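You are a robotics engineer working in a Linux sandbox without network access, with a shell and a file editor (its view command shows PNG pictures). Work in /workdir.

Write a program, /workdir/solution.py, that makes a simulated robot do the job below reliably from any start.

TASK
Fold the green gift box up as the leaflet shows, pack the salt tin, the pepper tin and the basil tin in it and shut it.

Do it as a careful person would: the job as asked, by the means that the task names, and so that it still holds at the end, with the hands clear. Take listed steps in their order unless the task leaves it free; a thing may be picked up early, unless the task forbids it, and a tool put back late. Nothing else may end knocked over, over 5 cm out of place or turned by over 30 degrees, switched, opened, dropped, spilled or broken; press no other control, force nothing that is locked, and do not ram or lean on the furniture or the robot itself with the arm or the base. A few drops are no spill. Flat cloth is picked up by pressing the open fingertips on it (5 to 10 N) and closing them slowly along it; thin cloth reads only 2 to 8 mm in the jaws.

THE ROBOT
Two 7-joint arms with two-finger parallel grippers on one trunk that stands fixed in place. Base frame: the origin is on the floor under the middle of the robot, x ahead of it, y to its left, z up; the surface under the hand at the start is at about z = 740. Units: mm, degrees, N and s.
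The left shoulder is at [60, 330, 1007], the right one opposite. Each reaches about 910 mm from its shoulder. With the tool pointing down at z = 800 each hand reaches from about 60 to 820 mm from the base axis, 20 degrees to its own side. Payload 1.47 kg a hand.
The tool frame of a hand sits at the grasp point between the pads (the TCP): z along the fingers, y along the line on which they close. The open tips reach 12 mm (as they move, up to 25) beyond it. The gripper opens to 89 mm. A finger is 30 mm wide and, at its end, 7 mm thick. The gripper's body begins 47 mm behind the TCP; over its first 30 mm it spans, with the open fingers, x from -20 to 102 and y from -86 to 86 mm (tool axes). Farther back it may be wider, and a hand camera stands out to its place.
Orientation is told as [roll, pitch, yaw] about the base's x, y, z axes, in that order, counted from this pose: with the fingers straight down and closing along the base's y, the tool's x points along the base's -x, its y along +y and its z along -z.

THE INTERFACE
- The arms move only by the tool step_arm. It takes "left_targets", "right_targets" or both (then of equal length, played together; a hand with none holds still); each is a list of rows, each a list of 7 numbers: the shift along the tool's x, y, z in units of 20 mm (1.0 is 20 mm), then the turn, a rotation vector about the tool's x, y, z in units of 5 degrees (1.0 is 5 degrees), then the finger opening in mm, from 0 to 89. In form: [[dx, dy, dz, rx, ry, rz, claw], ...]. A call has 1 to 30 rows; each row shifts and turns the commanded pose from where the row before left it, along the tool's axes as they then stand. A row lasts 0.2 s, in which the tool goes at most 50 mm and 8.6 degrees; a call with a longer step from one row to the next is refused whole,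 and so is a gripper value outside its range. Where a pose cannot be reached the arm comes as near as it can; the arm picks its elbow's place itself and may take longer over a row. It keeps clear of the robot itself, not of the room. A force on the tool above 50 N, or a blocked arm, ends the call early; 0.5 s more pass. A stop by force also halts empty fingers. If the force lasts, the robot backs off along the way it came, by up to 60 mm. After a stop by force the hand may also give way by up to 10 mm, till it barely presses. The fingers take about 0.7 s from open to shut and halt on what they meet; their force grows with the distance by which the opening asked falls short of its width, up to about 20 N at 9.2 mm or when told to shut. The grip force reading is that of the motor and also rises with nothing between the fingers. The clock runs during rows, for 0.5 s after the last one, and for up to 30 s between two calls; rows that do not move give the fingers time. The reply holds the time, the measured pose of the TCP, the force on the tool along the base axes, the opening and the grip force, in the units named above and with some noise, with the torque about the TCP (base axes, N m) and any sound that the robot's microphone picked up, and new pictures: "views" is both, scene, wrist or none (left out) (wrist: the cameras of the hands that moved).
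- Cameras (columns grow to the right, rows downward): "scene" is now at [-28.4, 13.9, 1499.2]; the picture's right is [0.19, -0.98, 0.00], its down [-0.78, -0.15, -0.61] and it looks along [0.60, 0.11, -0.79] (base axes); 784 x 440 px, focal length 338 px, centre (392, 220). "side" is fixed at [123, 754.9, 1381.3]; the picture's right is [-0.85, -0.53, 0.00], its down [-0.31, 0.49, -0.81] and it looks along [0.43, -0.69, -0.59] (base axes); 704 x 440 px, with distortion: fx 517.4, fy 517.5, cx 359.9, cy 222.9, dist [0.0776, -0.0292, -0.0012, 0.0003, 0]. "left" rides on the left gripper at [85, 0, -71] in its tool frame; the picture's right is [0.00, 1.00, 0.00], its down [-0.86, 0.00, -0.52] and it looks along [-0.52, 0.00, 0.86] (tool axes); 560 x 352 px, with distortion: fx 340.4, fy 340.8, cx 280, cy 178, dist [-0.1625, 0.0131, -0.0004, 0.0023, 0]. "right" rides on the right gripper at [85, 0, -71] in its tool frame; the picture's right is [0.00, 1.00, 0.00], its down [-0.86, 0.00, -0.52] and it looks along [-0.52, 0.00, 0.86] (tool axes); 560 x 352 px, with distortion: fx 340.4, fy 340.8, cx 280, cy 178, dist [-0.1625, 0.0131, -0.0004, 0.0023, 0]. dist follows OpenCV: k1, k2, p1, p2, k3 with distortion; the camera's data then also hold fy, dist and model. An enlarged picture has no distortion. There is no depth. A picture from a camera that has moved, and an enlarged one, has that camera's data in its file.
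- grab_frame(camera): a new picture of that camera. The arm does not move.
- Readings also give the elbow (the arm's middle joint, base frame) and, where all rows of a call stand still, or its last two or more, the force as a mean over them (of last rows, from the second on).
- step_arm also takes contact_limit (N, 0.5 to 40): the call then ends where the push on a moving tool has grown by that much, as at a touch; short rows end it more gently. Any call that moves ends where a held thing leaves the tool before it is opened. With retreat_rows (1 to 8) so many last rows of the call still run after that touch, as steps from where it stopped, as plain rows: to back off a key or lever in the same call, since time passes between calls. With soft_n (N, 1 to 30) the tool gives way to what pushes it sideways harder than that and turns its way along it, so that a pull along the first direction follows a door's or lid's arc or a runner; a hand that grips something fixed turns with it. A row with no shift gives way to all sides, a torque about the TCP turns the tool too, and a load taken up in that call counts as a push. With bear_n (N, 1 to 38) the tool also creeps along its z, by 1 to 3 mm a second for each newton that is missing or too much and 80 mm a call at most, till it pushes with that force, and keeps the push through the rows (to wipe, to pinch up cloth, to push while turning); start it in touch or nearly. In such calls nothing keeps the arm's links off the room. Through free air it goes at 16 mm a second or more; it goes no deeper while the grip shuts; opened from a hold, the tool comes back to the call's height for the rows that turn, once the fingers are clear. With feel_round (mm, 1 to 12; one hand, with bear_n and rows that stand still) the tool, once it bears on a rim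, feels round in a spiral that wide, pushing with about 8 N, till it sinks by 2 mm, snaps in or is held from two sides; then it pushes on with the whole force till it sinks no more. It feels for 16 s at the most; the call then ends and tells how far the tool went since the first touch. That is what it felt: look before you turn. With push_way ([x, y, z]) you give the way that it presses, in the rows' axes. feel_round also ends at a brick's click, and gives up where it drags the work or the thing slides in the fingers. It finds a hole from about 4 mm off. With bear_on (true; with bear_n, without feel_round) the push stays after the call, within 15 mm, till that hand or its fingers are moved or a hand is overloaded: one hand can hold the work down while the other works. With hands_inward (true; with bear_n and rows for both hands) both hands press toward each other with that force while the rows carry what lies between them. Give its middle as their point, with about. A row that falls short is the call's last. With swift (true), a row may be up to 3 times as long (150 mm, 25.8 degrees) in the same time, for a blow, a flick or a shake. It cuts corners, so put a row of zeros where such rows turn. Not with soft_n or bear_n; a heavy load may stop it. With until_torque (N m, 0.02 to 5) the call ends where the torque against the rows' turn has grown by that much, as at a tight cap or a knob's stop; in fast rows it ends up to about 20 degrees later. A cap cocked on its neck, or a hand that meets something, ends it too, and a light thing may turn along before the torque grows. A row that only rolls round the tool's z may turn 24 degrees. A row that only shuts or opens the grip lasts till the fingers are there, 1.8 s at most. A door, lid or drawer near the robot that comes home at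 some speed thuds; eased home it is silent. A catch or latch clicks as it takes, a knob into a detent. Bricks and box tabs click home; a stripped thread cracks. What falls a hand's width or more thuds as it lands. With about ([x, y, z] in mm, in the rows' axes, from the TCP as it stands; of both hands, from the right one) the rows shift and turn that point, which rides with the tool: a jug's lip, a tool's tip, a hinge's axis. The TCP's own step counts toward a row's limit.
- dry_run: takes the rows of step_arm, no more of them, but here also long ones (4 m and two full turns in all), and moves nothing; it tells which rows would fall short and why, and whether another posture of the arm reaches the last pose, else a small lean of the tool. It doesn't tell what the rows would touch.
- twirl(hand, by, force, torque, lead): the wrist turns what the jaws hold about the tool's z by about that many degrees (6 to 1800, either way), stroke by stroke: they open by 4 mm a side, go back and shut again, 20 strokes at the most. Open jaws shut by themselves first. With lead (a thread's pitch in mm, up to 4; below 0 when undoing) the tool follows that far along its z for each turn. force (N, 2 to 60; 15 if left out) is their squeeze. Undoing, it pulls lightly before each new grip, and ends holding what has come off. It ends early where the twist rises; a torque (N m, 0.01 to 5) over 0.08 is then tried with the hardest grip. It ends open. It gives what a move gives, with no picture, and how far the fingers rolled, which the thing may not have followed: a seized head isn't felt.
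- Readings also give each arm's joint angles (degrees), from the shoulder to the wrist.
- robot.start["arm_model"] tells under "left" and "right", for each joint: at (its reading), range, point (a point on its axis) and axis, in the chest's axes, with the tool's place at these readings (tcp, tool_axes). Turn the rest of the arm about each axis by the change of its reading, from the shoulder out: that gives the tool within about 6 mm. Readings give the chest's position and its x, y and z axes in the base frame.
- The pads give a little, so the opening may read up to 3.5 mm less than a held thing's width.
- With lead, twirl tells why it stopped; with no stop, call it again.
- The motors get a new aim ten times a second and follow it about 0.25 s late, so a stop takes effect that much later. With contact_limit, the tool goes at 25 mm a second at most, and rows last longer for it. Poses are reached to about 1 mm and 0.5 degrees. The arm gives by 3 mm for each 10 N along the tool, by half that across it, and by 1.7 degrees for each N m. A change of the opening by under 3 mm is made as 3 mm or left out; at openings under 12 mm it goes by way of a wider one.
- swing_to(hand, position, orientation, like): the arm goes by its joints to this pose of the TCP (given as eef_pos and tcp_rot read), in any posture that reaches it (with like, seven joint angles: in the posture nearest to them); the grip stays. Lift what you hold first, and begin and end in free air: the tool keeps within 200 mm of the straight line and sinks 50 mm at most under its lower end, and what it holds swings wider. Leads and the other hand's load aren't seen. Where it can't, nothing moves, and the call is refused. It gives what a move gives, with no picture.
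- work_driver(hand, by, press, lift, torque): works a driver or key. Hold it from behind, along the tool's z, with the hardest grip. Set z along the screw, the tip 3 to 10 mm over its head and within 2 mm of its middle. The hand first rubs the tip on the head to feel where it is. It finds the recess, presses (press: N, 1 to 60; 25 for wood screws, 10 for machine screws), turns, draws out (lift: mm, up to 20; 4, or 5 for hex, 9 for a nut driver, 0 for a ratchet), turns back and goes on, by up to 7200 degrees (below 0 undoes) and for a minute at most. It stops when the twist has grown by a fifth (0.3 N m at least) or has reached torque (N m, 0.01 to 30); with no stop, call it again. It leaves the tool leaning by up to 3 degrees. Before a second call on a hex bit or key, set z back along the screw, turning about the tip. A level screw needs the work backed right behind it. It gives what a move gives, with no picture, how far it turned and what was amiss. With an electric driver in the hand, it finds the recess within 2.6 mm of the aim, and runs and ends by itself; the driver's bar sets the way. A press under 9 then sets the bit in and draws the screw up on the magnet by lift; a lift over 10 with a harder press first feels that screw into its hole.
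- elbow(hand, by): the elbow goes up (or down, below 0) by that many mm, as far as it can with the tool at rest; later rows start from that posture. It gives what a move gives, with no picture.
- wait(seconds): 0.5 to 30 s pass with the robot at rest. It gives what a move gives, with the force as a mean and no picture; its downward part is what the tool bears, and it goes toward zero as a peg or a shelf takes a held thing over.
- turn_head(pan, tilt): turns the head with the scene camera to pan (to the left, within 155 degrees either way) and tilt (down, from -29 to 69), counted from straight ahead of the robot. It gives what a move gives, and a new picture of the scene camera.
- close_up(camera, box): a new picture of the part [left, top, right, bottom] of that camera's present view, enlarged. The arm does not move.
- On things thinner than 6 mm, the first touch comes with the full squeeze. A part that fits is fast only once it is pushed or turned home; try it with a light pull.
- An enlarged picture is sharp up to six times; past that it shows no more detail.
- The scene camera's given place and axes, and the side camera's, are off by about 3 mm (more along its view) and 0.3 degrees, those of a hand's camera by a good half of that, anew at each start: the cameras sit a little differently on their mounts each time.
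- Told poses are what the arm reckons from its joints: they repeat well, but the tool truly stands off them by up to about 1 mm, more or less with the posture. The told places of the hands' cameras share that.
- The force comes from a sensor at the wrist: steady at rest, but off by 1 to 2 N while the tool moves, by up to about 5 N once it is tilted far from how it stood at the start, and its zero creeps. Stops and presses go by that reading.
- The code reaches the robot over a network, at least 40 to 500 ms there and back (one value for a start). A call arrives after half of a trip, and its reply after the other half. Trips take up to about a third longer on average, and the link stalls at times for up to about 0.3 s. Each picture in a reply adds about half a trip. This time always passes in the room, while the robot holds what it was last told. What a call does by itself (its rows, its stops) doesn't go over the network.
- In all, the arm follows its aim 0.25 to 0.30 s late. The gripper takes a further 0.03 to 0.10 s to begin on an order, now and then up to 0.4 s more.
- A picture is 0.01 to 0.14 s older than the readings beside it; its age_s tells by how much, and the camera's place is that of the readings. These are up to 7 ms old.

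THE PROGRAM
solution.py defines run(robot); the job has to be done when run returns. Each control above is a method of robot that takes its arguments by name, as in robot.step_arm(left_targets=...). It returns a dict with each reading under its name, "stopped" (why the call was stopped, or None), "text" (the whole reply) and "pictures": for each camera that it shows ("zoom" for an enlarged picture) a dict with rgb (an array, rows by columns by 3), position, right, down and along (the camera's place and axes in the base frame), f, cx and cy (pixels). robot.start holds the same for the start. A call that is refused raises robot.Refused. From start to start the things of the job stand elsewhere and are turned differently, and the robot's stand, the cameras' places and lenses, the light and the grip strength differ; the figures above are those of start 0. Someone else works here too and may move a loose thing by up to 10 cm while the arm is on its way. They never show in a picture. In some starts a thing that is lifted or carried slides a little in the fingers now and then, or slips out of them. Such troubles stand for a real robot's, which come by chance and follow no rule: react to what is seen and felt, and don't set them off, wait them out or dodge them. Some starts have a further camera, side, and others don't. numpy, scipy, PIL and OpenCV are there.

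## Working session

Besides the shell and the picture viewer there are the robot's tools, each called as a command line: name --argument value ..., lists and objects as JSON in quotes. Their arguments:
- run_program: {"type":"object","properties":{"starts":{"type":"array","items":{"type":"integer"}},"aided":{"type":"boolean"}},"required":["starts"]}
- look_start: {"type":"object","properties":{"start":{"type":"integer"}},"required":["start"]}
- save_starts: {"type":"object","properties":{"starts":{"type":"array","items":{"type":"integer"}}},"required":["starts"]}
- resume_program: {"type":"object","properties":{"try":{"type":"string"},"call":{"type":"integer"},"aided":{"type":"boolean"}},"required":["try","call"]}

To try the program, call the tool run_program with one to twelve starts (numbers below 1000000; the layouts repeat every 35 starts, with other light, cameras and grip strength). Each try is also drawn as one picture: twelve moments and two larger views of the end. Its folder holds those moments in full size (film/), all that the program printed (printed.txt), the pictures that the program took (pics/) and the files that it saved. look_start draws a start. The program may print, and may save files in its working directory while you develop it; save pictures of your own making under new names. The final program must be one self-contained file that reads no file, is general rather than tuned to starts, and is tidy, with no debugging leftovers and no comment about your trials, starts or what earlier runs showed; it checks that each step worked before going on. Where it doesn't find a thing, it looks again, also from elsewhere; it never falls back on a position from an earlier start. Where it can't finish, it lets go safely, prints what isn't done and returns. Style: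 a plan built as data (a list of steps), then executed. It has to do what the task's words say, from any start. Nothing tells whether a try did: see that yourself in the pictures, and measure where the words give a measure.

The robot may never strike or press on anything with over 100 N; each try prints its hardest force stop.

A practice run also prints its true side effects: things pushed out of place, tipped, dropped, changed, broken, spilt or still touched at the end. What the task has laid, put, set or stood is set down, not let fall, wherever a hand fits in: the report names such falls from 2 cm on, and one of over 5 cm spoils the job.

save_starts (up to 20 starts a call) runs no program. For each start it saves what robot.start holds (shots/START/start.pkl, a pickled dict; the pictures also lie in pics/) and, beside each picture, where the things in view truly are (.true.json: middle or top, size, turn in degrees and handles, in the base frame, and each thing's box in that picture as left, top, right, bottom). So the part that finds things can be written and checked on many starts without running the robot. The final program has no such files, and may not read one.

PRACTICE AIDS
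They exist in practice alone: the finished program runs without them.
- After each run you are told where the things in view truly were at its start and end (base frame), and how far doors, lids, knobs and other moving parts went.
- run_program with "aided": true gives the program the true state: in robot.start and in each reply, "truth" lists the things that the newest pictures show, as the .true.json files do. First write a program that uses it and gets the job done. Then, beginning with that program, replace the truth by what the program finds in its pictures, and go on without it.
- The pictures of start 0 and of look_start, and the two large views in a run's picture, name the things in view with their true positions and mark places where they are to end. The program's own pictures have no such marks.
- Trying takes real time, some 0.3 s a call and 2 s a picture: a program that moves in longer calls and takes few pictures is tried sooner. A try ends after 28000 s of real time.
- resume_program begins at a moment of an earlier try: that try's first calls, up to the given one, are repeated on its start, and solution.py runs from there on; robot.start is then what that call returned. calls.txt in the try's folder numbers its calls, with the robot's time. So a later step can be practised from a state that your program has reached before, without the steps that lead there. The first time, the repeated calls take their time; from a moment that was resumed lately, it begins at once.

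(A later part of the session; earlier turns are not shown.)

```bash
cd /workdir; ls; ls dev; cat dev/lib0.py dev/lib1.py
```

```text
dev
pics
runs
shots
solution.py
start0
e1.py
e10.py
e11.py
e12.py
e13.py
e14.py
e15.py
e16.py
e17.py
e18.py
e19.py
e2.py
e20.py
e21.py
e22.py
e23.py
e24.py
e25.py
e26.py
e27.py
e3.py
e4.py
e5.py
e6.py
e7.py
e8.py
e9.py
geo.py
kin.py
lib0.py
lib1.py
mont.py
off.py
pr.sh
s_back.py
s_ears.py
s_edge.py
s_front.py
s_lid.py
s_shift.py
s_side.py
s_tin.py
t1.py
t2.py
t3.py
t4.py
t5.py
util.py
import numpy as np, time, pickle
from scipy.spatial.transform import Rotation as Rot
R0=np.diag([-1.,1.,-1.])
def rpy(r,p,y): return Rot.from_euler('xyz',[r,p,y],degrees=True).as_matrix()@R0
def to_rpy(R): return Rot.from_matrix(R@R0.T).as_euler('xyz',degrees=True)
def rot(axis,deg):
    a=np.asarray(axis,float); return Rot.from_rotvec(a/np.linalg.norm(a)*np.radians(deg)).as_matrix()
def V(*a): return np.array(a,float)
X,Y,Z=np.eye(3)
class Bot:
    def __init__(s,robot):
        s.r=robot; s.last=dict(robot.start); s.gap={h:float(np.clip(robot.start[h+'_finger_gap'],0,89)) for h in('left','right')}
        s.truth={}; s.note(robot.start); s.n=0; s.cmd={h:s.pose(h) for h in ('left','right')}; s.cams=dict(robot.start.get('pictures') or {})
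    def note(s,rep):
        s.last.update(rep)
        for t in (rep.get('truth') or []): s.truth[t['name'].replace('green gift box ','').replace('green gift box','box')]=t
        return rep
    def call(s,name,**k):
        s.n+=1
        rep=s.note(getattr(s.r,name)(**k))
        s.cams.update({c:v for c,v in (rep.get('pictures') or {}).items() if c!='zoom'})
        if name in('swing_to',): s.cmd[k['hand']]=(np.array(k['position']),rpy(*k['orientation']))
        return rep
    def sync(s,h):
        p,R=s.pose(h); f=R.T@s.force(h)
        s.cmd[h]=(p-R@(f*V(.15,.15,.3)),R)
    def pose(s,h): return np.array(s.last[h+'_eef_pos'],float), rpy(*s.last[h+'_tcp_rot'])
    def force(s,h): return np.array(s.last[h+'_wrist_force'],float)
    def rows(s,start,poses):
        p,R=start; out=[]
        for q,Q,g in poses:
            out.append([*(R.T@(q-p)/20),*(np.degrees(Rot.from_matrix(R.T@Q).as_rotvec())/5),float(g)]); p,R=q,Q
        return [[float(v) for v in r] for r in out]
    def line(s,a,b,step=40,turn=8,n=None):
        (p,R,g),(q,Q,g2)=a,b
        rv=Rot.from_matrix(R.T@Q).as_rotvec()
        n=n or max(1,int(np.ceil(max(np.linalg.norm(q-p)/step,np.degrees(np.linalg.norm(rv))/turn))))
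        return [(p+(q-p)*i/n,R@Rot.from_rotvec(rv*i/n).as_matrix(),g2) for i in range(1,n+1)]
    def path(s,h,way,step=40,turn=8):
        cur=(*s.cmd[h],s.gap[h]); out=[]
        for w in way:
            w=(cur[0] if w[0] is None else np.array(w[0],float), cur[1] if len(w)<2 or w[1] is None else w[1], cur[2] if len(w)<3 or w[2] is None else w[2])
            out+=s.line(cur,w,step,turn); cur=w
        return out
    def play(s,paths,**k):
        n=max(len(p) for p in paths.values())
        paths={h:p+[p[-1]]*(n-len(p)) for h,p in paths.items()}
        for i in range(0,n,30):
            args={h+'_targets':s.rows(s.cmd[h],p[i:i+30]) for h,p in paths.items()}
            kk=dict(k)
            if i+30<n: kk.pop('views',None)
            rep=s.call('step_arm',**args,**kk)
            for h,p in paths.items(): s.gap[h]=p[i:i+30][-1][2]
            for h,p in paths.items(): s.cmd[h]=p[i:i+30][-1][:2]
            short=[l for l in rep['text'].split('\n') if 'out of reach' in l or 'short' in l]
            if rep['stopped'] or short or 'bear_n' in k or 'soft_n' in k:
                for h in paths: s.sync(h)
            if short: print('   SHORT',[l[:10]+l[l.find('(row'):] for l in short]); s.shorts=getattr(s,'shorts',0)+1
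            if getattr(s,'shorts',0)>3: raise RuntimeError('short')
            if rep['stopped'] and 'as much as was asked' not in rep['stopped'] and 'held thing' not in rep['stopped']: raise RuntimeError(rep['stopped'])
            for l in rep['text'].split('\n'):
                if 'sound' in l or 'click' in l or 'heard' in l: print('   ',l)
            if 'click' in rep['text']: s.clicks=getattr(s,'clicks',0)+rep['text'].count('click')
            if rep['stopped'] and 'held thing' in rep['stopped']:
                j=int(rep['stopped'].split('row ')[1].split()[0]); print('   left the tool',j)
                return s.play({h:p[i+j-1:] for h,p in paths.items()},**k)
            if rep['stopped'] or short: break
        return rep
    def go(s,h,*way,step=40,turn=8,**k): return s.play({h:s.path(h,way,step,turn)},**k)
    def show(s,h,tag=''):
        L=s.last; print(f"[{s.n}] t={L['time_s']} {tag} {h} p={L[h+'_eef_pos']} r={L[h+'_tcp_rot']} F={L[h+'_wrist_force']} gap={L[h+'_finger_gap']} gf={L[h+'_gripper_force']} q={L[h+'_joint angles']}")
    def angles(s):
        return {k:t['now'] for k,t in s.truth.items() if 'now' in t}
def project(cam,P):
    d=np.asarray(P,float)-cam['position']
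    x,y,z=d@cam['right'],d@cam['down'],d@cam['along']; x,y=x/z,y/z
    k1,k2,p1,p2,k3=cam['dist'] if 'dist' in cam else (0,0,0,0,0)
    r2=x*x+y*y; f=1+k1*r2+k2*r2**2+k3*r2**3
    return np.stack([cam['f']*(x*f+2*p1*x*y+p2*(r2+2*x*x))+cam['cx'],cam.get('fy',cam['f'])*(y*f+p1*(r2+2*y*y)+2*p2*x*y)+cam['cy']],-1)
def zoom(b,camera,P,half):
    if camera not in b.cams: b.call('grab_frame',camera=camera)
    cam=b.cams[camera]
    u,v=project(cam,P); H,W=cam['rgb'].shape[:2]; r=half*cam['f']/np.linalg.norm(np.asarray(P)-cam['position'])
    box=[max(0,u-r*W/H),max(0,v-r),min(W,u+r*W/H),min(H,v+r)]
    return b.call('close_up',camera=camera,box=[int(x) for x in box])['pictures']['zoom']
def ext(g): return float(np.interp(g,[0,10,20,40,60,75,89],[24.6,25.2,25.3,24.2,21.3,17.6,12.3]))
def frame(z,x):
    z=np.asarray(z,float)/np.linalg.norm(z); x=np.asarray(x,float); x=x-z*(x@z); x/=np.linalg.norm(x); return np.c_[x,np.cross(z,x),z]
def boxframe(b):
    t=b.truth['box']; return V(t['centre'][0],t['centre'][1],740),rot(Z,t['yaw'])
def tcp(point,R,g=0,dx=0,dy=0): return np.asarray(point,float)-R@V(dx,dy,ext(g))
def ang(b): return ' '.join(f"{''.join(w[0] for w in k.split())}={v:.0f}" for k,v in sorted(b.angles().items()))+f" box={b.truth['box']['centre']},{b.truth['box']['yaw']},{b.truth['box']['tilt']}"
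def swing(b,h,p,R,like=None):
    k={} if like is None else {'like':[float(x) for x in like]}
    return b.call('swing_to',hand=h,position=[float(x) for x in p],orientation=to_rpy(R).tolist(),**k)
def still(b,h,n=3,**k): return b.go(h,*[(None,)]*n,**k)

def nz(b): return ' '.join(f"{''.join(w[0] for w in k.split())}={v:.0f}" for k,v in sorted(b.angles().items()) if abs(v)>=1.5)+" @%d,%d,%d,%d"%(*b.truth['box']['centre'][:2],b.truth['box']['yaw'],b.truth['box']['tilt'])
def rep1(b,h,c,B,tag=''):
    p,R=b.pose(h); t=(p+R@V(0,0,ext(b.gap[h]))-c)@B
    print(f"[{b.n}] {tag} tip={np.round(t,1).tolist()} err={np.round((p-b.cmd[h][0])@B,1).tolist()} F={np.round(b.force(h)@B,1).tolist()} g={b.last[h+'_finger_gap']} | {nz(b)}")
SIDE={'left':-1,'right':1}; OTHER={'left':'right','right':'left'}
def both(b,wl,wr,step=40,turn=8,**k):
    return b.play({'left':b.path('left',wl,step,turn),'right':b.path('right',wr,step,turn)},**k)
def sind(a): return np.sin(np.radians(a))
def cosd(a): return np.cos(np.radians(a))
def tand(a): return np.tan(np.radians(a))
class Fr:
    """box frame mirrored for one hand: u grows toward that hand's side"""
    def __init__(s,b,h,cB=None):
        s.b=b; s.h=h; s.c,s.B=cB or boxframe(b); s.M=s.B@np.diag([SIDE[h],1,1])
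    def P(s,u,v,z): return s.c+s.M@V(u,v,z)
    def D(s,u,v,z): return s.M@V(u,v,z)
    def R(s,turn=0,out=0,back=0):
        z=-V(tand(out),tand(back),1); z/=np.linalg.norm(z)
        ax=np.cross(-Z,z); L=np.eye(3) if np.linalg.norm(ax)<1e-6 else rot(ax,np.degrees(np.arcsin(np.linalg.norm(ax))))
        return frame(s.M@z,s.M@L@V(-sind(turn),-cosd(turn),0))
    def at(s,p,R,g=0,n=None):
        """pose with the fingertip's middle (or its outermost point along n) at p"""
        off=V(0,0,ext(g))
        if n is not None:
            d=R.T@(s.M@np.asarray(n,float)); d/=np.linalg.norm(d)
            hx=np.clip(d[0]*8,-1,1); hy=np.clip(d[1]*8,-1,1)
            off=off+V(15.5*hx,(g/2+6)*hy,0)
        return (s.P(*p)-R@off,R,g)
    def tip(s):
        p,R=s.b.pose(s.h); return np.linalg.inv(s.M)@(p+R@V(0,0,ext(s.b.gap[s.h]))-s.c)
    def F(s): return np.linalg.inv(s.M)@s.b.force(s.h)
    def log(s,tag=''):
        print(f"[{s.b.n}] {tag} {s.h[0]} tip={np.round(s.tip()).astype(int).tolist()} F={np.round(s.F(),1).tolist()} g={s.b.last[s.h+'_finger_gap']:.1f}/{s.b.last[s.h+'_gripper_force']:.0f} o={np.linalg.norm(s.b.force(OTHER[s.h])):.0f}|{nz(s.b)}")
def up(b,h,z,g=None):
    p,R=b.cmd[h]
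    if p[2]<740+z: b.go(h,(V(p[0],p[1],740+z),R,g))
def park(b,h,z=270):
    up(b,h,z); b.go(h,(V(430,-SIDE[h]*330,740+z),rpy(0,0,-SIDE[h]*20)))
def over(b,h,pose,z,rise=0):
    p,R,g=pose; c=b.cmd[h][0]; zz=max(740+z,p[2])
    b.go(h,(V(c[0],c[1],max(c[2],zz)),),(V(p[0],p[1],zz),R,g),(p+Z*rise,R,g))
def hold(b,h,p,R,z=100,n=30,g=0):
    f=Fr(b,h); pose=f.at(p,R,g,n=(0,0,-1))
    over(b,h,pose,z,10); b.go(h,(pose[0]-Z*8,),contact_limit=3)
    b.go(h,(None,),(None,),bear_n=n,bear_on=True,push_way=[float(x) for x in R.T@-Z])
def unhold(b,h):
    b.go(h,(b.pose(h)[0]+Z*1,),step=3); b.go(h,(b.cmd[h][0]+Z*20,))
def snap(b,cam='side',P=(0,0,50),half=150):
    c,B=boxframe(b); b.call('grab_frame',camera=cam); zoom(b,cam,c+B@V(*P),half)
def lift2(b,f,Rf,edge,n,hinge,pre,angles,travel=14,verbose=True):
    h=f.h; n=V(*n); edge=V(*edge)
    T=lambda p,a=0: f.at(p,Rf(a),0,n=n)
    over(b,h,T(edge-n*8),90,10); still(b,h,2); F0=f.F()
    b.go(h,(T(edge-n*8-Z*8)[0],),contact_limit=2)
    z0=(b.cmd[h][0]-T(edge)[0])[2]-1.5
    b.go(h,(T(edge-n*3+Z*z0)[0],)); 
    for s in np.arange(0,travel,1.5):
        b.go(h,(T(edge+n*s+Z*z0)[0],))
        F=f.F()-F0
        if -F@n-.5*F[2]>pre: break
    f.log(f'pre {s} {np.round(F0,1)}')
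    hp,out=V(*hinge[0]),V(*hinge[1]); r=(edge-hp)@out
    for a in angles:
        d=-out*cosd(a)-Z*sind(a); m=n+out*(-(n@out))+d*(-(n@out))
        b.go(h,T(edge+m*s+out*r*(cosd(a)-1)+Z*(z0+1.2+r*sind(a)),a),step=20)
        fa=-(f.F()-F0)@m
        if verbose: f.log(f'a{a} s{s:.1f} fa{fa:.1f}')
        s+=np.clip((pre-fa)/2,-1,2)
REST_Q=[105,-45,-95,130,-45,65,-90]
def rest(b,h,z=280):
    up(b,h,z); p=V(440,-SIDE[h]*340,740+z); R=rpy(0,0,-SIDE[h]*50)
    b.go(h,(p,R)); swing(b,h,p,R,REST_Q); 
def qs(b,h): print('     q',np.round(b.last[h+'_joint angles']).astype(int).tolist())

def bear(b,h,n,g=None,rows=3,way=-Z,**k):
    R=b.cmd[h][1]; return b.go(h,*[(None,None,g)]*rows,bear_n=n,push_way=[float(x) for x in R.T@way],**k)
```

```bash
cd /workdir; cat dev/s_shift.py dev/s_edge.py dev/s_back.py dev/s_ears.py
```

```text
def shift(b,goal,yaw1):
    for it in range(4):
        b.call('grab_frame',camera='scene')
        c,B=boxframe(b); yaw=b.truth['box']['yaw']; d=(yaw1-yaw+180)%360-180
        if abs(d)<3 and np.linalg.norm(c-goal)<8: break
        best=None
        for sv in(1,-1):
            a=(yaw+sv*24+90+90)%180-90
            dd=np.clip(a+d,-65,65)-a
            sc=abs(d-dd)+max(0,abs(a)-65)*5+abs(a)*.01
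            if best is None or sc<best[0]: best=(sc,sv,dd)
        _,sv,d=best
        m=c+B@V(0,60,0); m1=goal+rot(Z,yaw1)@V(0,60,0)
        Rs={'left':rpy(0,0,20),'right':rpy(0,0,-20)}
        sg=1 if (B@V(134,55*sv,0))[1]>0 else -1
        def spot(h,t):
            s=sg if h=='left' else -sg
            Bt=rot(Z,yaw+d*t); ct=m+(m1-m)*t-Bt@V(0,60,0); L=Bt.T@Rs[h]
            return ct+Bt@V(s*(134.5+2+16*abs(L[0,0])+6*abs(L[0,1])),s*sv*(55+2+16*abs(L[1,0])+6*abs(L[1,1])),0)
        both(b,*[[(tcp(spot(h,0)+Z*80,Rs[h]),Rs[h],0),(tcp(spot(h,0)+Z*10,Rs[h]),)] for h in Rs])
        z={}
        for h in Rs:
            b.go(h,(tcp(spot(h,0)-Z*5,Rs[h]),),contact_limit=2); z[h]=b.cmd[h][0][2]-.8
        n=int(max(abs(d)/4,np.linalg.norm(m-m1)/12))+2
        b.play({h:[(V(*tcp(spot(h,t),Rs[h])[:2],z[h]),Rs[h],0) for t in np.linspace(0,1,n)] for h in Rs})

        both(b,*[[(b.cmd[h][0]+Z*80,)] for h in Rs]); print(nz(b))
def probe_edge(b):
    P=[]
    for h in('left','right'):
        y=-SIDE[h]*200; R=rpy(0,0,-SIDE[h]*20)
        b.go(h,(V(250,y,900),R,0)); b.go(h,(tcp(V(250,y,728),R),R,0))
        b.go(h,(tcp(V(420,y,728),R),R,0),contact_limit=2,step=10)
        p=b.pose(h)[0]; P.append(V(p[0]+16*cosd(20)+6*sind(20),p[1]))
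        b.go(h,(p-X*15,),(p-X*15+Z*120,))
    print('edge',P); return P
def front_edge(b,h='right',tops=(150,153)):
    o=OTHER[h]; g=Fr(b,o)
    hold(b,o,(15,25,2.6),g.R(90,20,25),n=22); g.log('hold')
    f=Fr(b,h); L=35
    def E(a,d=22):
        return f.at((35,-54-62.5*cosd(a)-1.3*sind(a)+d*sind(L),1.3+62.5*sind(a)-1.3*cosd(a)-d*cosd(L)),f.R(90,12,-L),n=(0,cosd(L),sind(L)))
    def A(a):
        r=np.interp(a,[55,90],[40,50]); l=np.interp(a,[55,110],[L,17])
        return f.at((35,-54-r*cosd(a)-1.3*sind(a),1.3+r*sind(a)-1.3*cosd(a)),f.R(90,12,-l),n=(0,1,0))
    p,R,_=E(0); s=(p+f.D(0,-22,-4),R,0)
    over(b,h,s,100); b.go(h,(p+f.D(0,0,-4),),step=10); f.log('under')
    b.go(h,*[E(a) for a in (0,8,16,24)],step=10); f.log()
    b.go(h,*[E(a) for a in (32,40,48,55)],step=10); f.log()
    lo=60
    for top in tops:
        b.go(h,*[A(a) for a in np.r_[np.arange(lo,top,10),top,top]],step=12); f.log(f'top {top}')
        b.go(h,*[A(a) for a in np.r_[np.arange(top,65,-15),65]],step=20); f.log()
    park(b,h,150); unhold(b,o)
def rolled(cB,h,deg,pivot=135):
    """the box frame rolled about a line on hand h's side"""
    c,B=cB; Q=rot(B@Y,SIDE[h]*deg); P=c+B@V(SIDE[h]*pivot,0,0); return (P+Q@(c-P),Q@B)
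def front_grip(g,W=80,u=45,r=32,gap=0):
    e=V(0,-cosd(W),sind(W)); return g.at(V(u,-54,1.3)+e*r,g.R(90,0,W-90),gap)
def grasp_front(b,o,W,cB=None):
    g=Fr(b,o,cB)
    over(b,o,front_grip(g,W,r=85,gap=40),130); b.go(o,front_grip(g,W,gap=40),step=20)
    b.go(o,front_grip(g,W),(None,),(None,)); g.log('grasp')
def lid_grip(f,hinge,th,u=88,gap=0):
    l=V(0,cosd(th),sind(th))
    return f.at(V(u,*hinge)+l*55,frame(f.D(-1,0,0),f.D(*l)),gap)
def wing_grip(f,a,lead=0,u=88,gap=0,dr=0):
    return lid_grip(f,(54+(63+dr)*cosd(a),1.3+(63+dr)*sind(a)),a+lead,u,gap)
def back(b,h='right',goal=None):
    o=OTHER[h]; cB=boxframe(b); W=min(90,b.angles()['front wall']-2)
    grasp_front(b,o,W)
    cB=(V(490,0,740),rot(Z,-90))
    b.go(o,front_grip(Fr(b,o,(cB[0]+Z*1,cB[1])),W),step=20)
    fr=Fr(b,h,rolled(cB,o,28))
    over(b,h,wing_grip(fr,0,u=175,gap=60),200)
    b.go(o,*[front_grip(Fr(b,o,rolled(cB,o,d)),W) for d in (4,8,12,16,20,24,28)],views='scene'); qs(b,o)
    b.go(h,wing_grip(fr,0,gap=60),step=20); b.go(h,wing_grip(fr,0),(None,),(None,)); fr.log('wing'); qs(b,h)
    def two(steps):
        P={h:[],o:[]}
        for d,hinge,th in steps:
            k=rolled(cB,o,d); P[h].append(lid_grip(Fr(b,h,k),hinge,th)); P[o].append(front_grip(Fr(b,o,k),W))
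        b.play({x:b.path(x,P[x],step=40,turn=8) for x in P}); Fr(b,h,cB).log(str(np.round([d,*hinge,th])))
    plate=lambda p:(-54+171*cosd(p),1.3+171*sind(p))
    two([(28-22*t,plate(16.4*t),28*t) for t in np.linspace(.15,1,7)])
    for v,th in ((104,31),(98,36),(94,44),(91,52)): two([(6,(v,49.6),th)])
    arc=lambda a,dv=0:(54+63*cosd(a)+dv,1.3+64*sind(a))
    two([(max(0,6-(a-50)/4),arc(a,-3),a+8) for a in range(56,81,6)])
    two([(0,arc(a,-2),a+8) for a in range(86,105,6)])
    g=Fr(b,o,cB); f=Fr(b,h,cB)
    b.go(o,front_grip(g,W,gap=30),(None,),(None,)); b.go(o,front_grip(g,W,r=80,gap=30),(b.cmd[o][0]+g.D(200,-60,90),)); f.log('alone')
    b.go(h,*[wing_grip(f,a,np.interp(a,[104,140],[8,4])) for a in np.r_[np.arange(110,142,6),142]]); f.log('top'); qs(b,h)
    b.call('wait',seconds=20); f.log('dwell')
    b.go(h,*[wing_grip(f,a,4) for a in np.r_[np.arange(142,92,-7),92]])
    b.go(h,wing_grip(f,90,4,gap=70),(None,),(None,),(None,)); f.log('open')
    b.go(h,wing_grip(f,90,4,u=175,gap=70),views='scene'); f.log('off')
def fix_grip(g,W=90,r=34,gap=0):
    e=V(0,-cosd(W),sind(W)); n=V(0,sind(W),cosd(W))
    z=-(e*cosd(30)+X*sind(30)); R=frame(g.D(*z),g.D(-1,0,0))
    p=V(35,-54,1.3)+e*34+(r-34)*-z
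    return g.at(p,R,gap)
def fixture(b,o,cB=None):
    g=Fr(b,o,cB); W=min(90,b.angles().get('front wall',78)+4)
    over(b,o,fix_grip(g,W,r=95,gap=36),140); b.go(o,fix_grip(g,W,gap=36),step=20)
    b.go(o,fix_grip(g,W),(None,),(None,)); b.go(o,fix_grip(g,90)); g.log('fix')
def unfix(b,o,cB):
    g=Fr(b,o,cB); b.go(o,fix_grip(g,gap=30),(None,),(None,)); b.go(o,fix_grip(g,r=110,gap=30))
def ear_pose(f,sv,W,a):
    e=V(0,sv*cosd(W),sind(W)); n=V(0,-sv*sind(W),cosd(W))
    d=X*cosd(a)+n*sind(a); m=-X*sind(a)+n*cosd(a)
    if sv<0: R=f.R(90,8,np.interp(a,[0,90,130],[-12,0,8])); r=36
    else: R=f.R(30,np.interp(a,[20,50],[50,35]),-22); r=36
    p=V(85,sv*54,1.3)+e*20+d*r-m*1.3; p[2]=20
    return f.at(p,R,n=m)
def ear(b,h,cB,sv,W,top=158):
    f=Fr(b,h,cB); A=lambda a: ear_pose(f,sv,W,a)
    lo=-48 if sv<0 else -25; s=A(lo)
    if sv<0: over(b,h,s,130)
    else:
        over(b,h,(s[0]+f.D(60,0,30),s[1],0),170); b.go(h,s)
    qs(b,h)
    b.go(h,*[A(a) for a in np.r_[np.arange(lo,top,12),top]],step=12); b.call('wait',seconds=8); f.log(f'top {top}'); qs(b,h)
    b.go(h,*[A(a) for a in np.r_[np.arange(top,75,-15),75]],step=15); f.log()
    b.go(h,(b.cmd[h][0]+f.D(30,0,0),),(b.cmd[h][0]+f.D(80,0,90),))
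def nudge(b,h,cB):
    f=Fr(b,h,cB); R=f.R(90,15,0)
    over(b,h,f.at((20,150,190),R),290); b.go(h,f.at((20,25,190),R),step=15); f.log('nudge'); b.go(h,f.at((20,80,190),R),step=10); up(b,h,290); f.log()
```

```bash
cd /workdir; cat dev/s_side.py dev/s_tin.py dev/s_lid.py dev/e26.py dev/e27.py
```

```text
HS=V(88.3,0,1.3)
def s_finger(f,P,n,lean,gap,back=0):
    """the upper finger's leading tip corner at P"""
    R=f.R(0,lean,0); up=V(-cosd(lean),0,sind(lean)); ax=V(sind(lean),0,cosd(lean))
    off=gap/2+(6.5 if up@n>0 else 0)
    R=R@rot(Y,-back)
    return f.at(P-up*off+ax*16*sind(back)+Y*(4+back*.6),R,gap)
def s_lift(f,a,d=27):
    e=V(cosd(a),0,sind(a)); n=V(-sind(a),0,cosd(a))
    if a<45: return s_finger(f,HS+e*131-n*1.3-V(sind(45),0,cosd(45))*d,n,45,0)
    return s_finger(f,HS+e*(131-d)-n*1.3,n,np.interp(a,[45,80],[45,60]),0)
def s_fold(f,phi,lean_back=True):
    t1=np.interp(phi,[0,80],[0,66]); r=np.interp(phi,[90,170],[36,46]); a2=90+t1; a3=90+phi
    e=V(cosd(a3),0,sind(a3)); n=V(-sind(a3),0,cosd(a3))
    P=HS+Z*63+V(cosd(a2),0,sind(a2))*6.9+e*r-n*1.3
    lean=min(60,90-phi/2)
    gap=(89.6-P[0])/cosd(lean) if phi>=60 else 70
    return s_finger(f,P,n,lean,gap,np.interp(phi,[100,160],[0,30])*lean_back)
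def raise_side(b,h,cB,grip,front=None):
    o=OTHER[h]; f=Fr(b,h,cB)
    s=s_lift(f,15); over(b,h,(s[0]+f.D(25,0,8),s[1],0),140)
    tilt=lambda dd: b.go(o,*[grip(Fr(b,o,rolled(cB,o,d,89))) for d in dd])
    tilt((3,6,9,11)); f.log('tilt')
    b.go(h,s,step=15); tilt((8,4,0)); f.log('under')
    b.go(h,*[s_lift(f,a) for a in range(20,91,5)]); f.log()
    b.go(h,*[s_fold(f,p) for p in (0,0,0,10,20,30,40,50,60,70,80,90)],step=10); f.log('90')
def curl(b,h,cB):
    f=Fr(b,h,cB)
    for pp in ((100,110,120,130,140,150),(156,162,168,172)):
        b.go(h,*[s_fold(f,p) for p in pp],step=10); f.log(str(pp[-1]))
def straddle(f,u): return s_finger(f,V(u-62.2,0,100),-Z,45,88)
def uncurl(b,h,cB):
    f=Fr(b,h,cB); b.call('wait',seconds=3)
    b.go(h,*[s_fold(f,p) for p in (160,145,130,115,100)],straddle(f,90),straddle(f,140),step=20); f.log('sprung')
    b.go(h,(b.cmd[h][0]+f.D(50,0,60),))
def regain(b,h,cB):
    f=Fr(b,h,cB); s=straddle(f,140); over(b,h,(s[0]+f.D(40,0,40),s[1],s[2]),200)
    b.go(h,s,straddle(f,90),s_fold(f,100),step=15); f.log('regain')
def wall_grip(g,gap=0,z=22): return g.at((85,22,z),g.R(0,0,-30),gap)
def press_side(b,h,cB):
    f=Fr(b,h,cB)
    b.go(h,wall_grip(f,9.5,25),(None,),(None,),step=4); f.log('10'); b.clicks=0
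    for n in (14,20,25,30,35):
        bear(b,h,n,None,5); f.log(f'{n}')
        if b.clicks>=2: break
    b.go(h,(None,None,14),(None,)); bear(b,h,27,None,6); f.log('home')
    b.go(h,wall_grip(f,14),step=4)
def leave_wall(b,h,cB):
    f=Fr(b,h,cB); b.go(h,wall_grip(f,26),(None,),(None,)); b.go(h,(b.cmd[h][0]+f.D(0,-50,87),))
def wing_fix(g): return wing_grip(g,79,6)
def wing_fixture(b,o,cB):
    g=Fr(b,o,cB)
    over(b,o,wing_grip(g,76,8,u=175,gap=85),230); b.go(o,wing_grip(g,76,8,gap=85),step=20)
    b.go(o,wing_grip(g,76,8),(None,),(None,),(None,)); b.go(o,wing_fix(g),step=8); g.log('wingfix'); qs(b,o)
def lid_back(b,o,cB):
    g=Fr(b,o,cB)
    b.go(o,*[lid_grip(g,(54,64.3),th) for th in range(92,49,-6)],step=8); b.call('wait',seconds=3)
    b.go(o,*[lid_grip(g,(54,64.3),th) for th in (58,66,74)],lid_grip(g,(54,64.3),74,gap=60),(None,),(None,)); g.log('open')
    b.go(o,lid_grip(g,(54,64.3),74,u=175,gap=60))
def tin_move(b,h,name,to,yaw_to=0):
    t=b.truth[name]; c=V(*t['centre']); mid=-SIDE[h]*30
    yaw=(t['yaw']-mid+90)%180-90+mid
    R=rpy(0,0,yaw); p=V(c[0],c[1],740+5+ext(40))
    over(b,h,(p,R,65),130); b.go(h,(None,None,30),(None,),(None,)); up(b,h,90)
    R=rpy(0,0,yaw_to); b.go(h,(V(*to,830),R),(V(*to,p[2]),R)); b.go(h,(None,None,60),(None,)); up(b,h,120)
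def lid_axes(th):
    """along the lid and its inner normal; th=0 upright, 90 shut"""
    return V(0,-sind(th),cosd(th)),V(0,-cosd(th),-sind(th))
HL=V(0,54,64.3)
def tuck_grip(g,th,t=0,s=-11,gap=0,u=15):
    l,_=lid_axes(th); e,_=lid_axes(th+t); R=frame(g.D(*-e),g.D(-1,0,0))
    p,R,_=g.at(HL+X*u+l*105+e*s,R,0); return p,R,gap
def grasp_tuck(b,o,cB,th):
    g=Fr(b,o,cB); over(b,o,tuck_grip(g,th,s=75,gap=50),290); b.go(o,tuck_grip(g,th,gap=50),step=25)
    b.go(o,tuck_grip(g,th),(None,),(None,)); g.log('tuck'); qs(b,o)
def wing_pose(f,th,a,r=38):
    l,n=lid_axes(th); d=X*cosd(a)+n*sind(a); m=-X*sind(a)+n*cosd(a)
    return f.at(HL+X*77+l*60+d*r-m*1.3,frame(f.D(-1,0,0),f.D(*l)),0,n=m)
def fold_wing(b,h,cB,th,top=148):
    f=Fr(b,h,cB); A=lambda a: wing_pose(f,th,a); s=A(-22)
    over(b,h,(s[0]+f.D(50,0,0),s[1],0),230); b.go(h,s)
    for aa in (np.arange(-22,40,12),np.arange(50,100,12),np.r_[np.arange(110,top,12),top]):
        b.go(h,*[A(a) for a in aa],step=12); f.log(f'wing {aa[-1]}')
    b.call('wait',seconds=8); f.log('dwell')
    b.go(h,*[A(a) for a in np.r_[np.arange(top,70,-15),70]],step=15); b.go(h,(b.cmd[h][0]+f.D(70,0,0),)); f.log('off')
def leave_tuck(b,o,cB,th,t=0,s=-11):
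    g=Fr(b,o,cB); b.go(o,tuck_grip(g,th,t,s,gap=40),(None,),(None,)); b.go(o,tuck_grip(g,th,t,s=75,gap=40))
def hold_wall(b,h,cB,v=-10,n=18):
    f=Fr(b,h,cB); R=f.R(20,35,0); hold(b,h,(85.5,v,65.6),R,z=160,n=n); f.log('holder')
def fold_tuck(b,o,cB,th,top=118,th1=-25):
    g=Fr(b,o,cB); b.go(o,tuck_grip(g,th,gap=16),(None,),tuck_grip(g,th,s=18,gap=16),tuck_grip(g,th,s=18),(None,),(None,))
    T=lambda t,**k: tuck_grip(g,np.interp(t,[30,top],[th,th1]),t,18,**k)
    for tt in (np.arange(0,41,8),np.arange(48,81,8),np.r_[np.arange(88,top,8),top]):
        b.go(o,*[T(t) for t in tt]); g.log(f'tuck {tt[-1]}'); qs(b,o)
    b.call('wait',seconds=3)
    b.go(o,*[T(t) for t in np.r_[np.arange(top,65,-8),65]]); leave_tuck(b,o,cB,np.interp(65,[30,top],[th,th1]),65,18); g.log('off')
def look(b): b.call('grab_frame',camera='scene'); print(nz(b)); return boxframe(b)
def run(robot):
    b=Bot(robot); cB=look(b); L,R='left','right'
    tin_move(b,L,'salt tin',(650,220),0); rest(b,L); cB=look(b)
    W=b.angles().get('back wall',80)
    fixture(b,R,cB); ear(b,L,cB,1,W); ear(b,L,cB,-1,90,150); rest(b,L); unfix(b,R,cB); rest(b,R); cB=look(b)
    fixture(b,L,cB); ear(b,R,cB,1,W-4); ear(b,R,cB,-1,90,150); rest(b,R)
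    raise_side(b,R,cB,fix_grip); curl(b,R,cB); uncurl(b,R,cB); rest(b,R); unfix(b,L,cB); rest(b,L); cB=look(b)
    wing_fixture(b,R,cB); raise_side(b,L,cB,wing_fix); curl(b,L,cB)
    b.go(R,wing_grip(Fr(b,R,cB),92,8),step=5); press_side(b,L,cB)
    b.go(L,wall_grip(Fr(b,L,cB)),(None,),(None,)); lid_back(b,R,cB); rest(b,R)
    regain(b,R,cB); curl(b,R,cB); press_side(b,R,cB); leave_wall(b,R,cB); rest(b,R); leave_wall(b,L,cB); rest(b,L)
    snap(b,'scene',(0,0,50),150); print(nz(b))
def look(b): b.call('grab_frame',camera='scene'); print(nz(b)); return boxframe(b)
def run(robot):
    b=Bot(robot); cB=look(b); L,R='left','right'; th=b.angles()['lid']
    grasp_tuck(b,L,cB,th); fold_wing(b,R,cB,th); rest(b,R); leave_tuck(b,L,cB,th); rest(b,L); cB=look(b); th=b.angles()['lid']
    grasp_tuck(b,R,cB,th); fold_wing(b,L,cB,th); hold_wall(b,L,cB); fold_tuck(b,R,cB,th); rest(b,R); unhold(b,L); rest(b,L)
    snap(b,'scene',(0,0,90),170); print(nz(b))
```

```bash
cd /workdir; sed -i "s/b.angles()\['lid'\]/b.angles().get('lid',-16)/g" dev/e27.py; cat dev/lib0.py dev/lib1.py dev/s_*.py dev/e27.py > solution.py; cat dev/pr.sh; cat dev/geo.py | head -80
```

```text
#!/bin/bash
# pr.sh [n lines from end] : compact print of the newest run
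d=$(ls -d /workdir/runs/* | tail -1); grep -v '^     q' $d/printed.txt | tail -${1:-200} | cut -c1-${2:-175}
import cv2
def mir(p): return [(-u,v) for u,v in p[::-1]]
def sym(p): return p+mir(p)
# name: (parent, hinge point, hinge axis, outline)
PAN={'base':(None,None,None,sym([(88,-54),(88,54)])),
 'fw':('base',(0,-54),(-1,0),sym([(85,-116.5),(85,-54)])),
 'bw':('base',(0,54),(1,0),sym([(85,54),(85,117)])),
 'l':('bw',(0,117),(1,0),sym([(77,117),(77,222)])),
 'tf':('l',(0,222),(1,0),sym([(72,222),(72,258),(66,272),(52,278)]))}
for k,s in(('r',1),('l',-1)):
    M=lambda p:[(s*u,v) for u,v in p]
    PAN[k+'fe']=('fw',(85*s,0),(0,-s),M([(85,-56.5),(134.5,-56.5),(134.5,-98.5),(109,-112.5),(85,-114)]))
    PAN[k+'be']=('bw',(85*s,0),(0,-s),M([(85,56.5),(134.5,56.5),(134.5,98.5),(109,112.5),(85,114)]))
    PAN[k+'ow']=('base',(88.3*s,0),(0,-s),M([(88.3,-55),(151.3,-55),(151.3,55),(88.3,55)]))
    PAN[k+'wt']=(k+'ow',(151.3*s,0),(0,-s),M([(151.3,-55),(158.2,-55),(158.2,55),(151.3,55)]))
    PAN[k+'iw']=(k+'wt',(158.2*s,0),(0,-s),M([(158.2,-51),(219.5,-48),(219.5,48),(158.2,51)]))
    PAN[k+'lw']=('l',(77*s,0),(0,-s),M([(77,120),(88,122),(100,129),(112,140),(130,164),(130,196),(77,215)]))
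def fill(poly,d=3):
    P=np.array(poly,np.float32); lo,hi=P.min(0),P.max(0)
    G=[(u,v) for u in np.arange(lo[0],hi[0],d) for v in np.arange(lo[1],hi[1],d) if cv2.pointPolygonTest(P,(float(u),float(v)),False)>=0]
    for a,b in zip(P,np.roll(P,1,0)): G+=list(np.linspace(a,b,int(np.linalg.norm(b-a)/d)+2))
    return np.c_[np.array(G),np.full(len(G),1.3)]
PTS={k:fill(v[3]) for k,v in PAN.items()}
def place(A):
    T={}
    for k,(par,hp,ax,_) in PAN.items():
        if par is None: T[k]=(np.eye(3),np.zeros(3)); continue
        Q=rot([*ax,0],A.get(k,0)); p=V(*hp,1.3); R,t=T[par]; T[k]=(R@Q,R@(p-Q@p)+t)
    return T
def parts(g):
    e=24.6-ext(g); w=g/2; B={}
    for s in(1,-1):
        y=lambda a,b:tuple(sorted((s*a,s*b)))
        B['tip%d'%s]=((-16,16),y(w,w+6.5),(e,e+40)); B['kn%d'%s]=((-16,16),y(w+2,w+17),(e+40,e+55)); B['link%d'%s]=((-12,12),y(w*.5+5,50+.4*g),(55,78))
    B.update(body=((-22,22),(-52,52),(72,105)),body2=((-37,37),(-52,52),(105,175)),cam=((68,102),(-17,17),(78,112)),brk=((22,85),(-8,8),(100,125)),bump=((-55,-20),(-25,25),(105,145)),wrist=((-45,45),(-45,45),(175,300)))
    return B
def clear(pose,cB,A,skip=()):
    p,R,g=pose; c,B=cB; T=place(A); out=[]
    for k,(Q,t) in T.items():
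        L=((PTS[k]@Q.T+t)@B.T+c-p)@R; L[:,2]=24.6-L[:,2]
        for n,bx in parts(g).items():
            if (k,n[:3]) in skip or k in skip: continue
            bx=np.array(bx); d=np.maximum(bx[:,0]-L,L-bx[:,1]); d=np.linalg.norm(np.maximum(d,0),axis=1)+np.minimum(d.max(1),0)
            out.append((round(float(d.min())-1.3),k,n))
    for n,bx in parts(g).items():
        C=np.array([(x,y,24.6-s) for x in bx[0] for y in bx[1] for s in bx[2]]); out.append((round((C@R.T+p)[:,2].min()-740),'table',n))
    return sorted(out)
```

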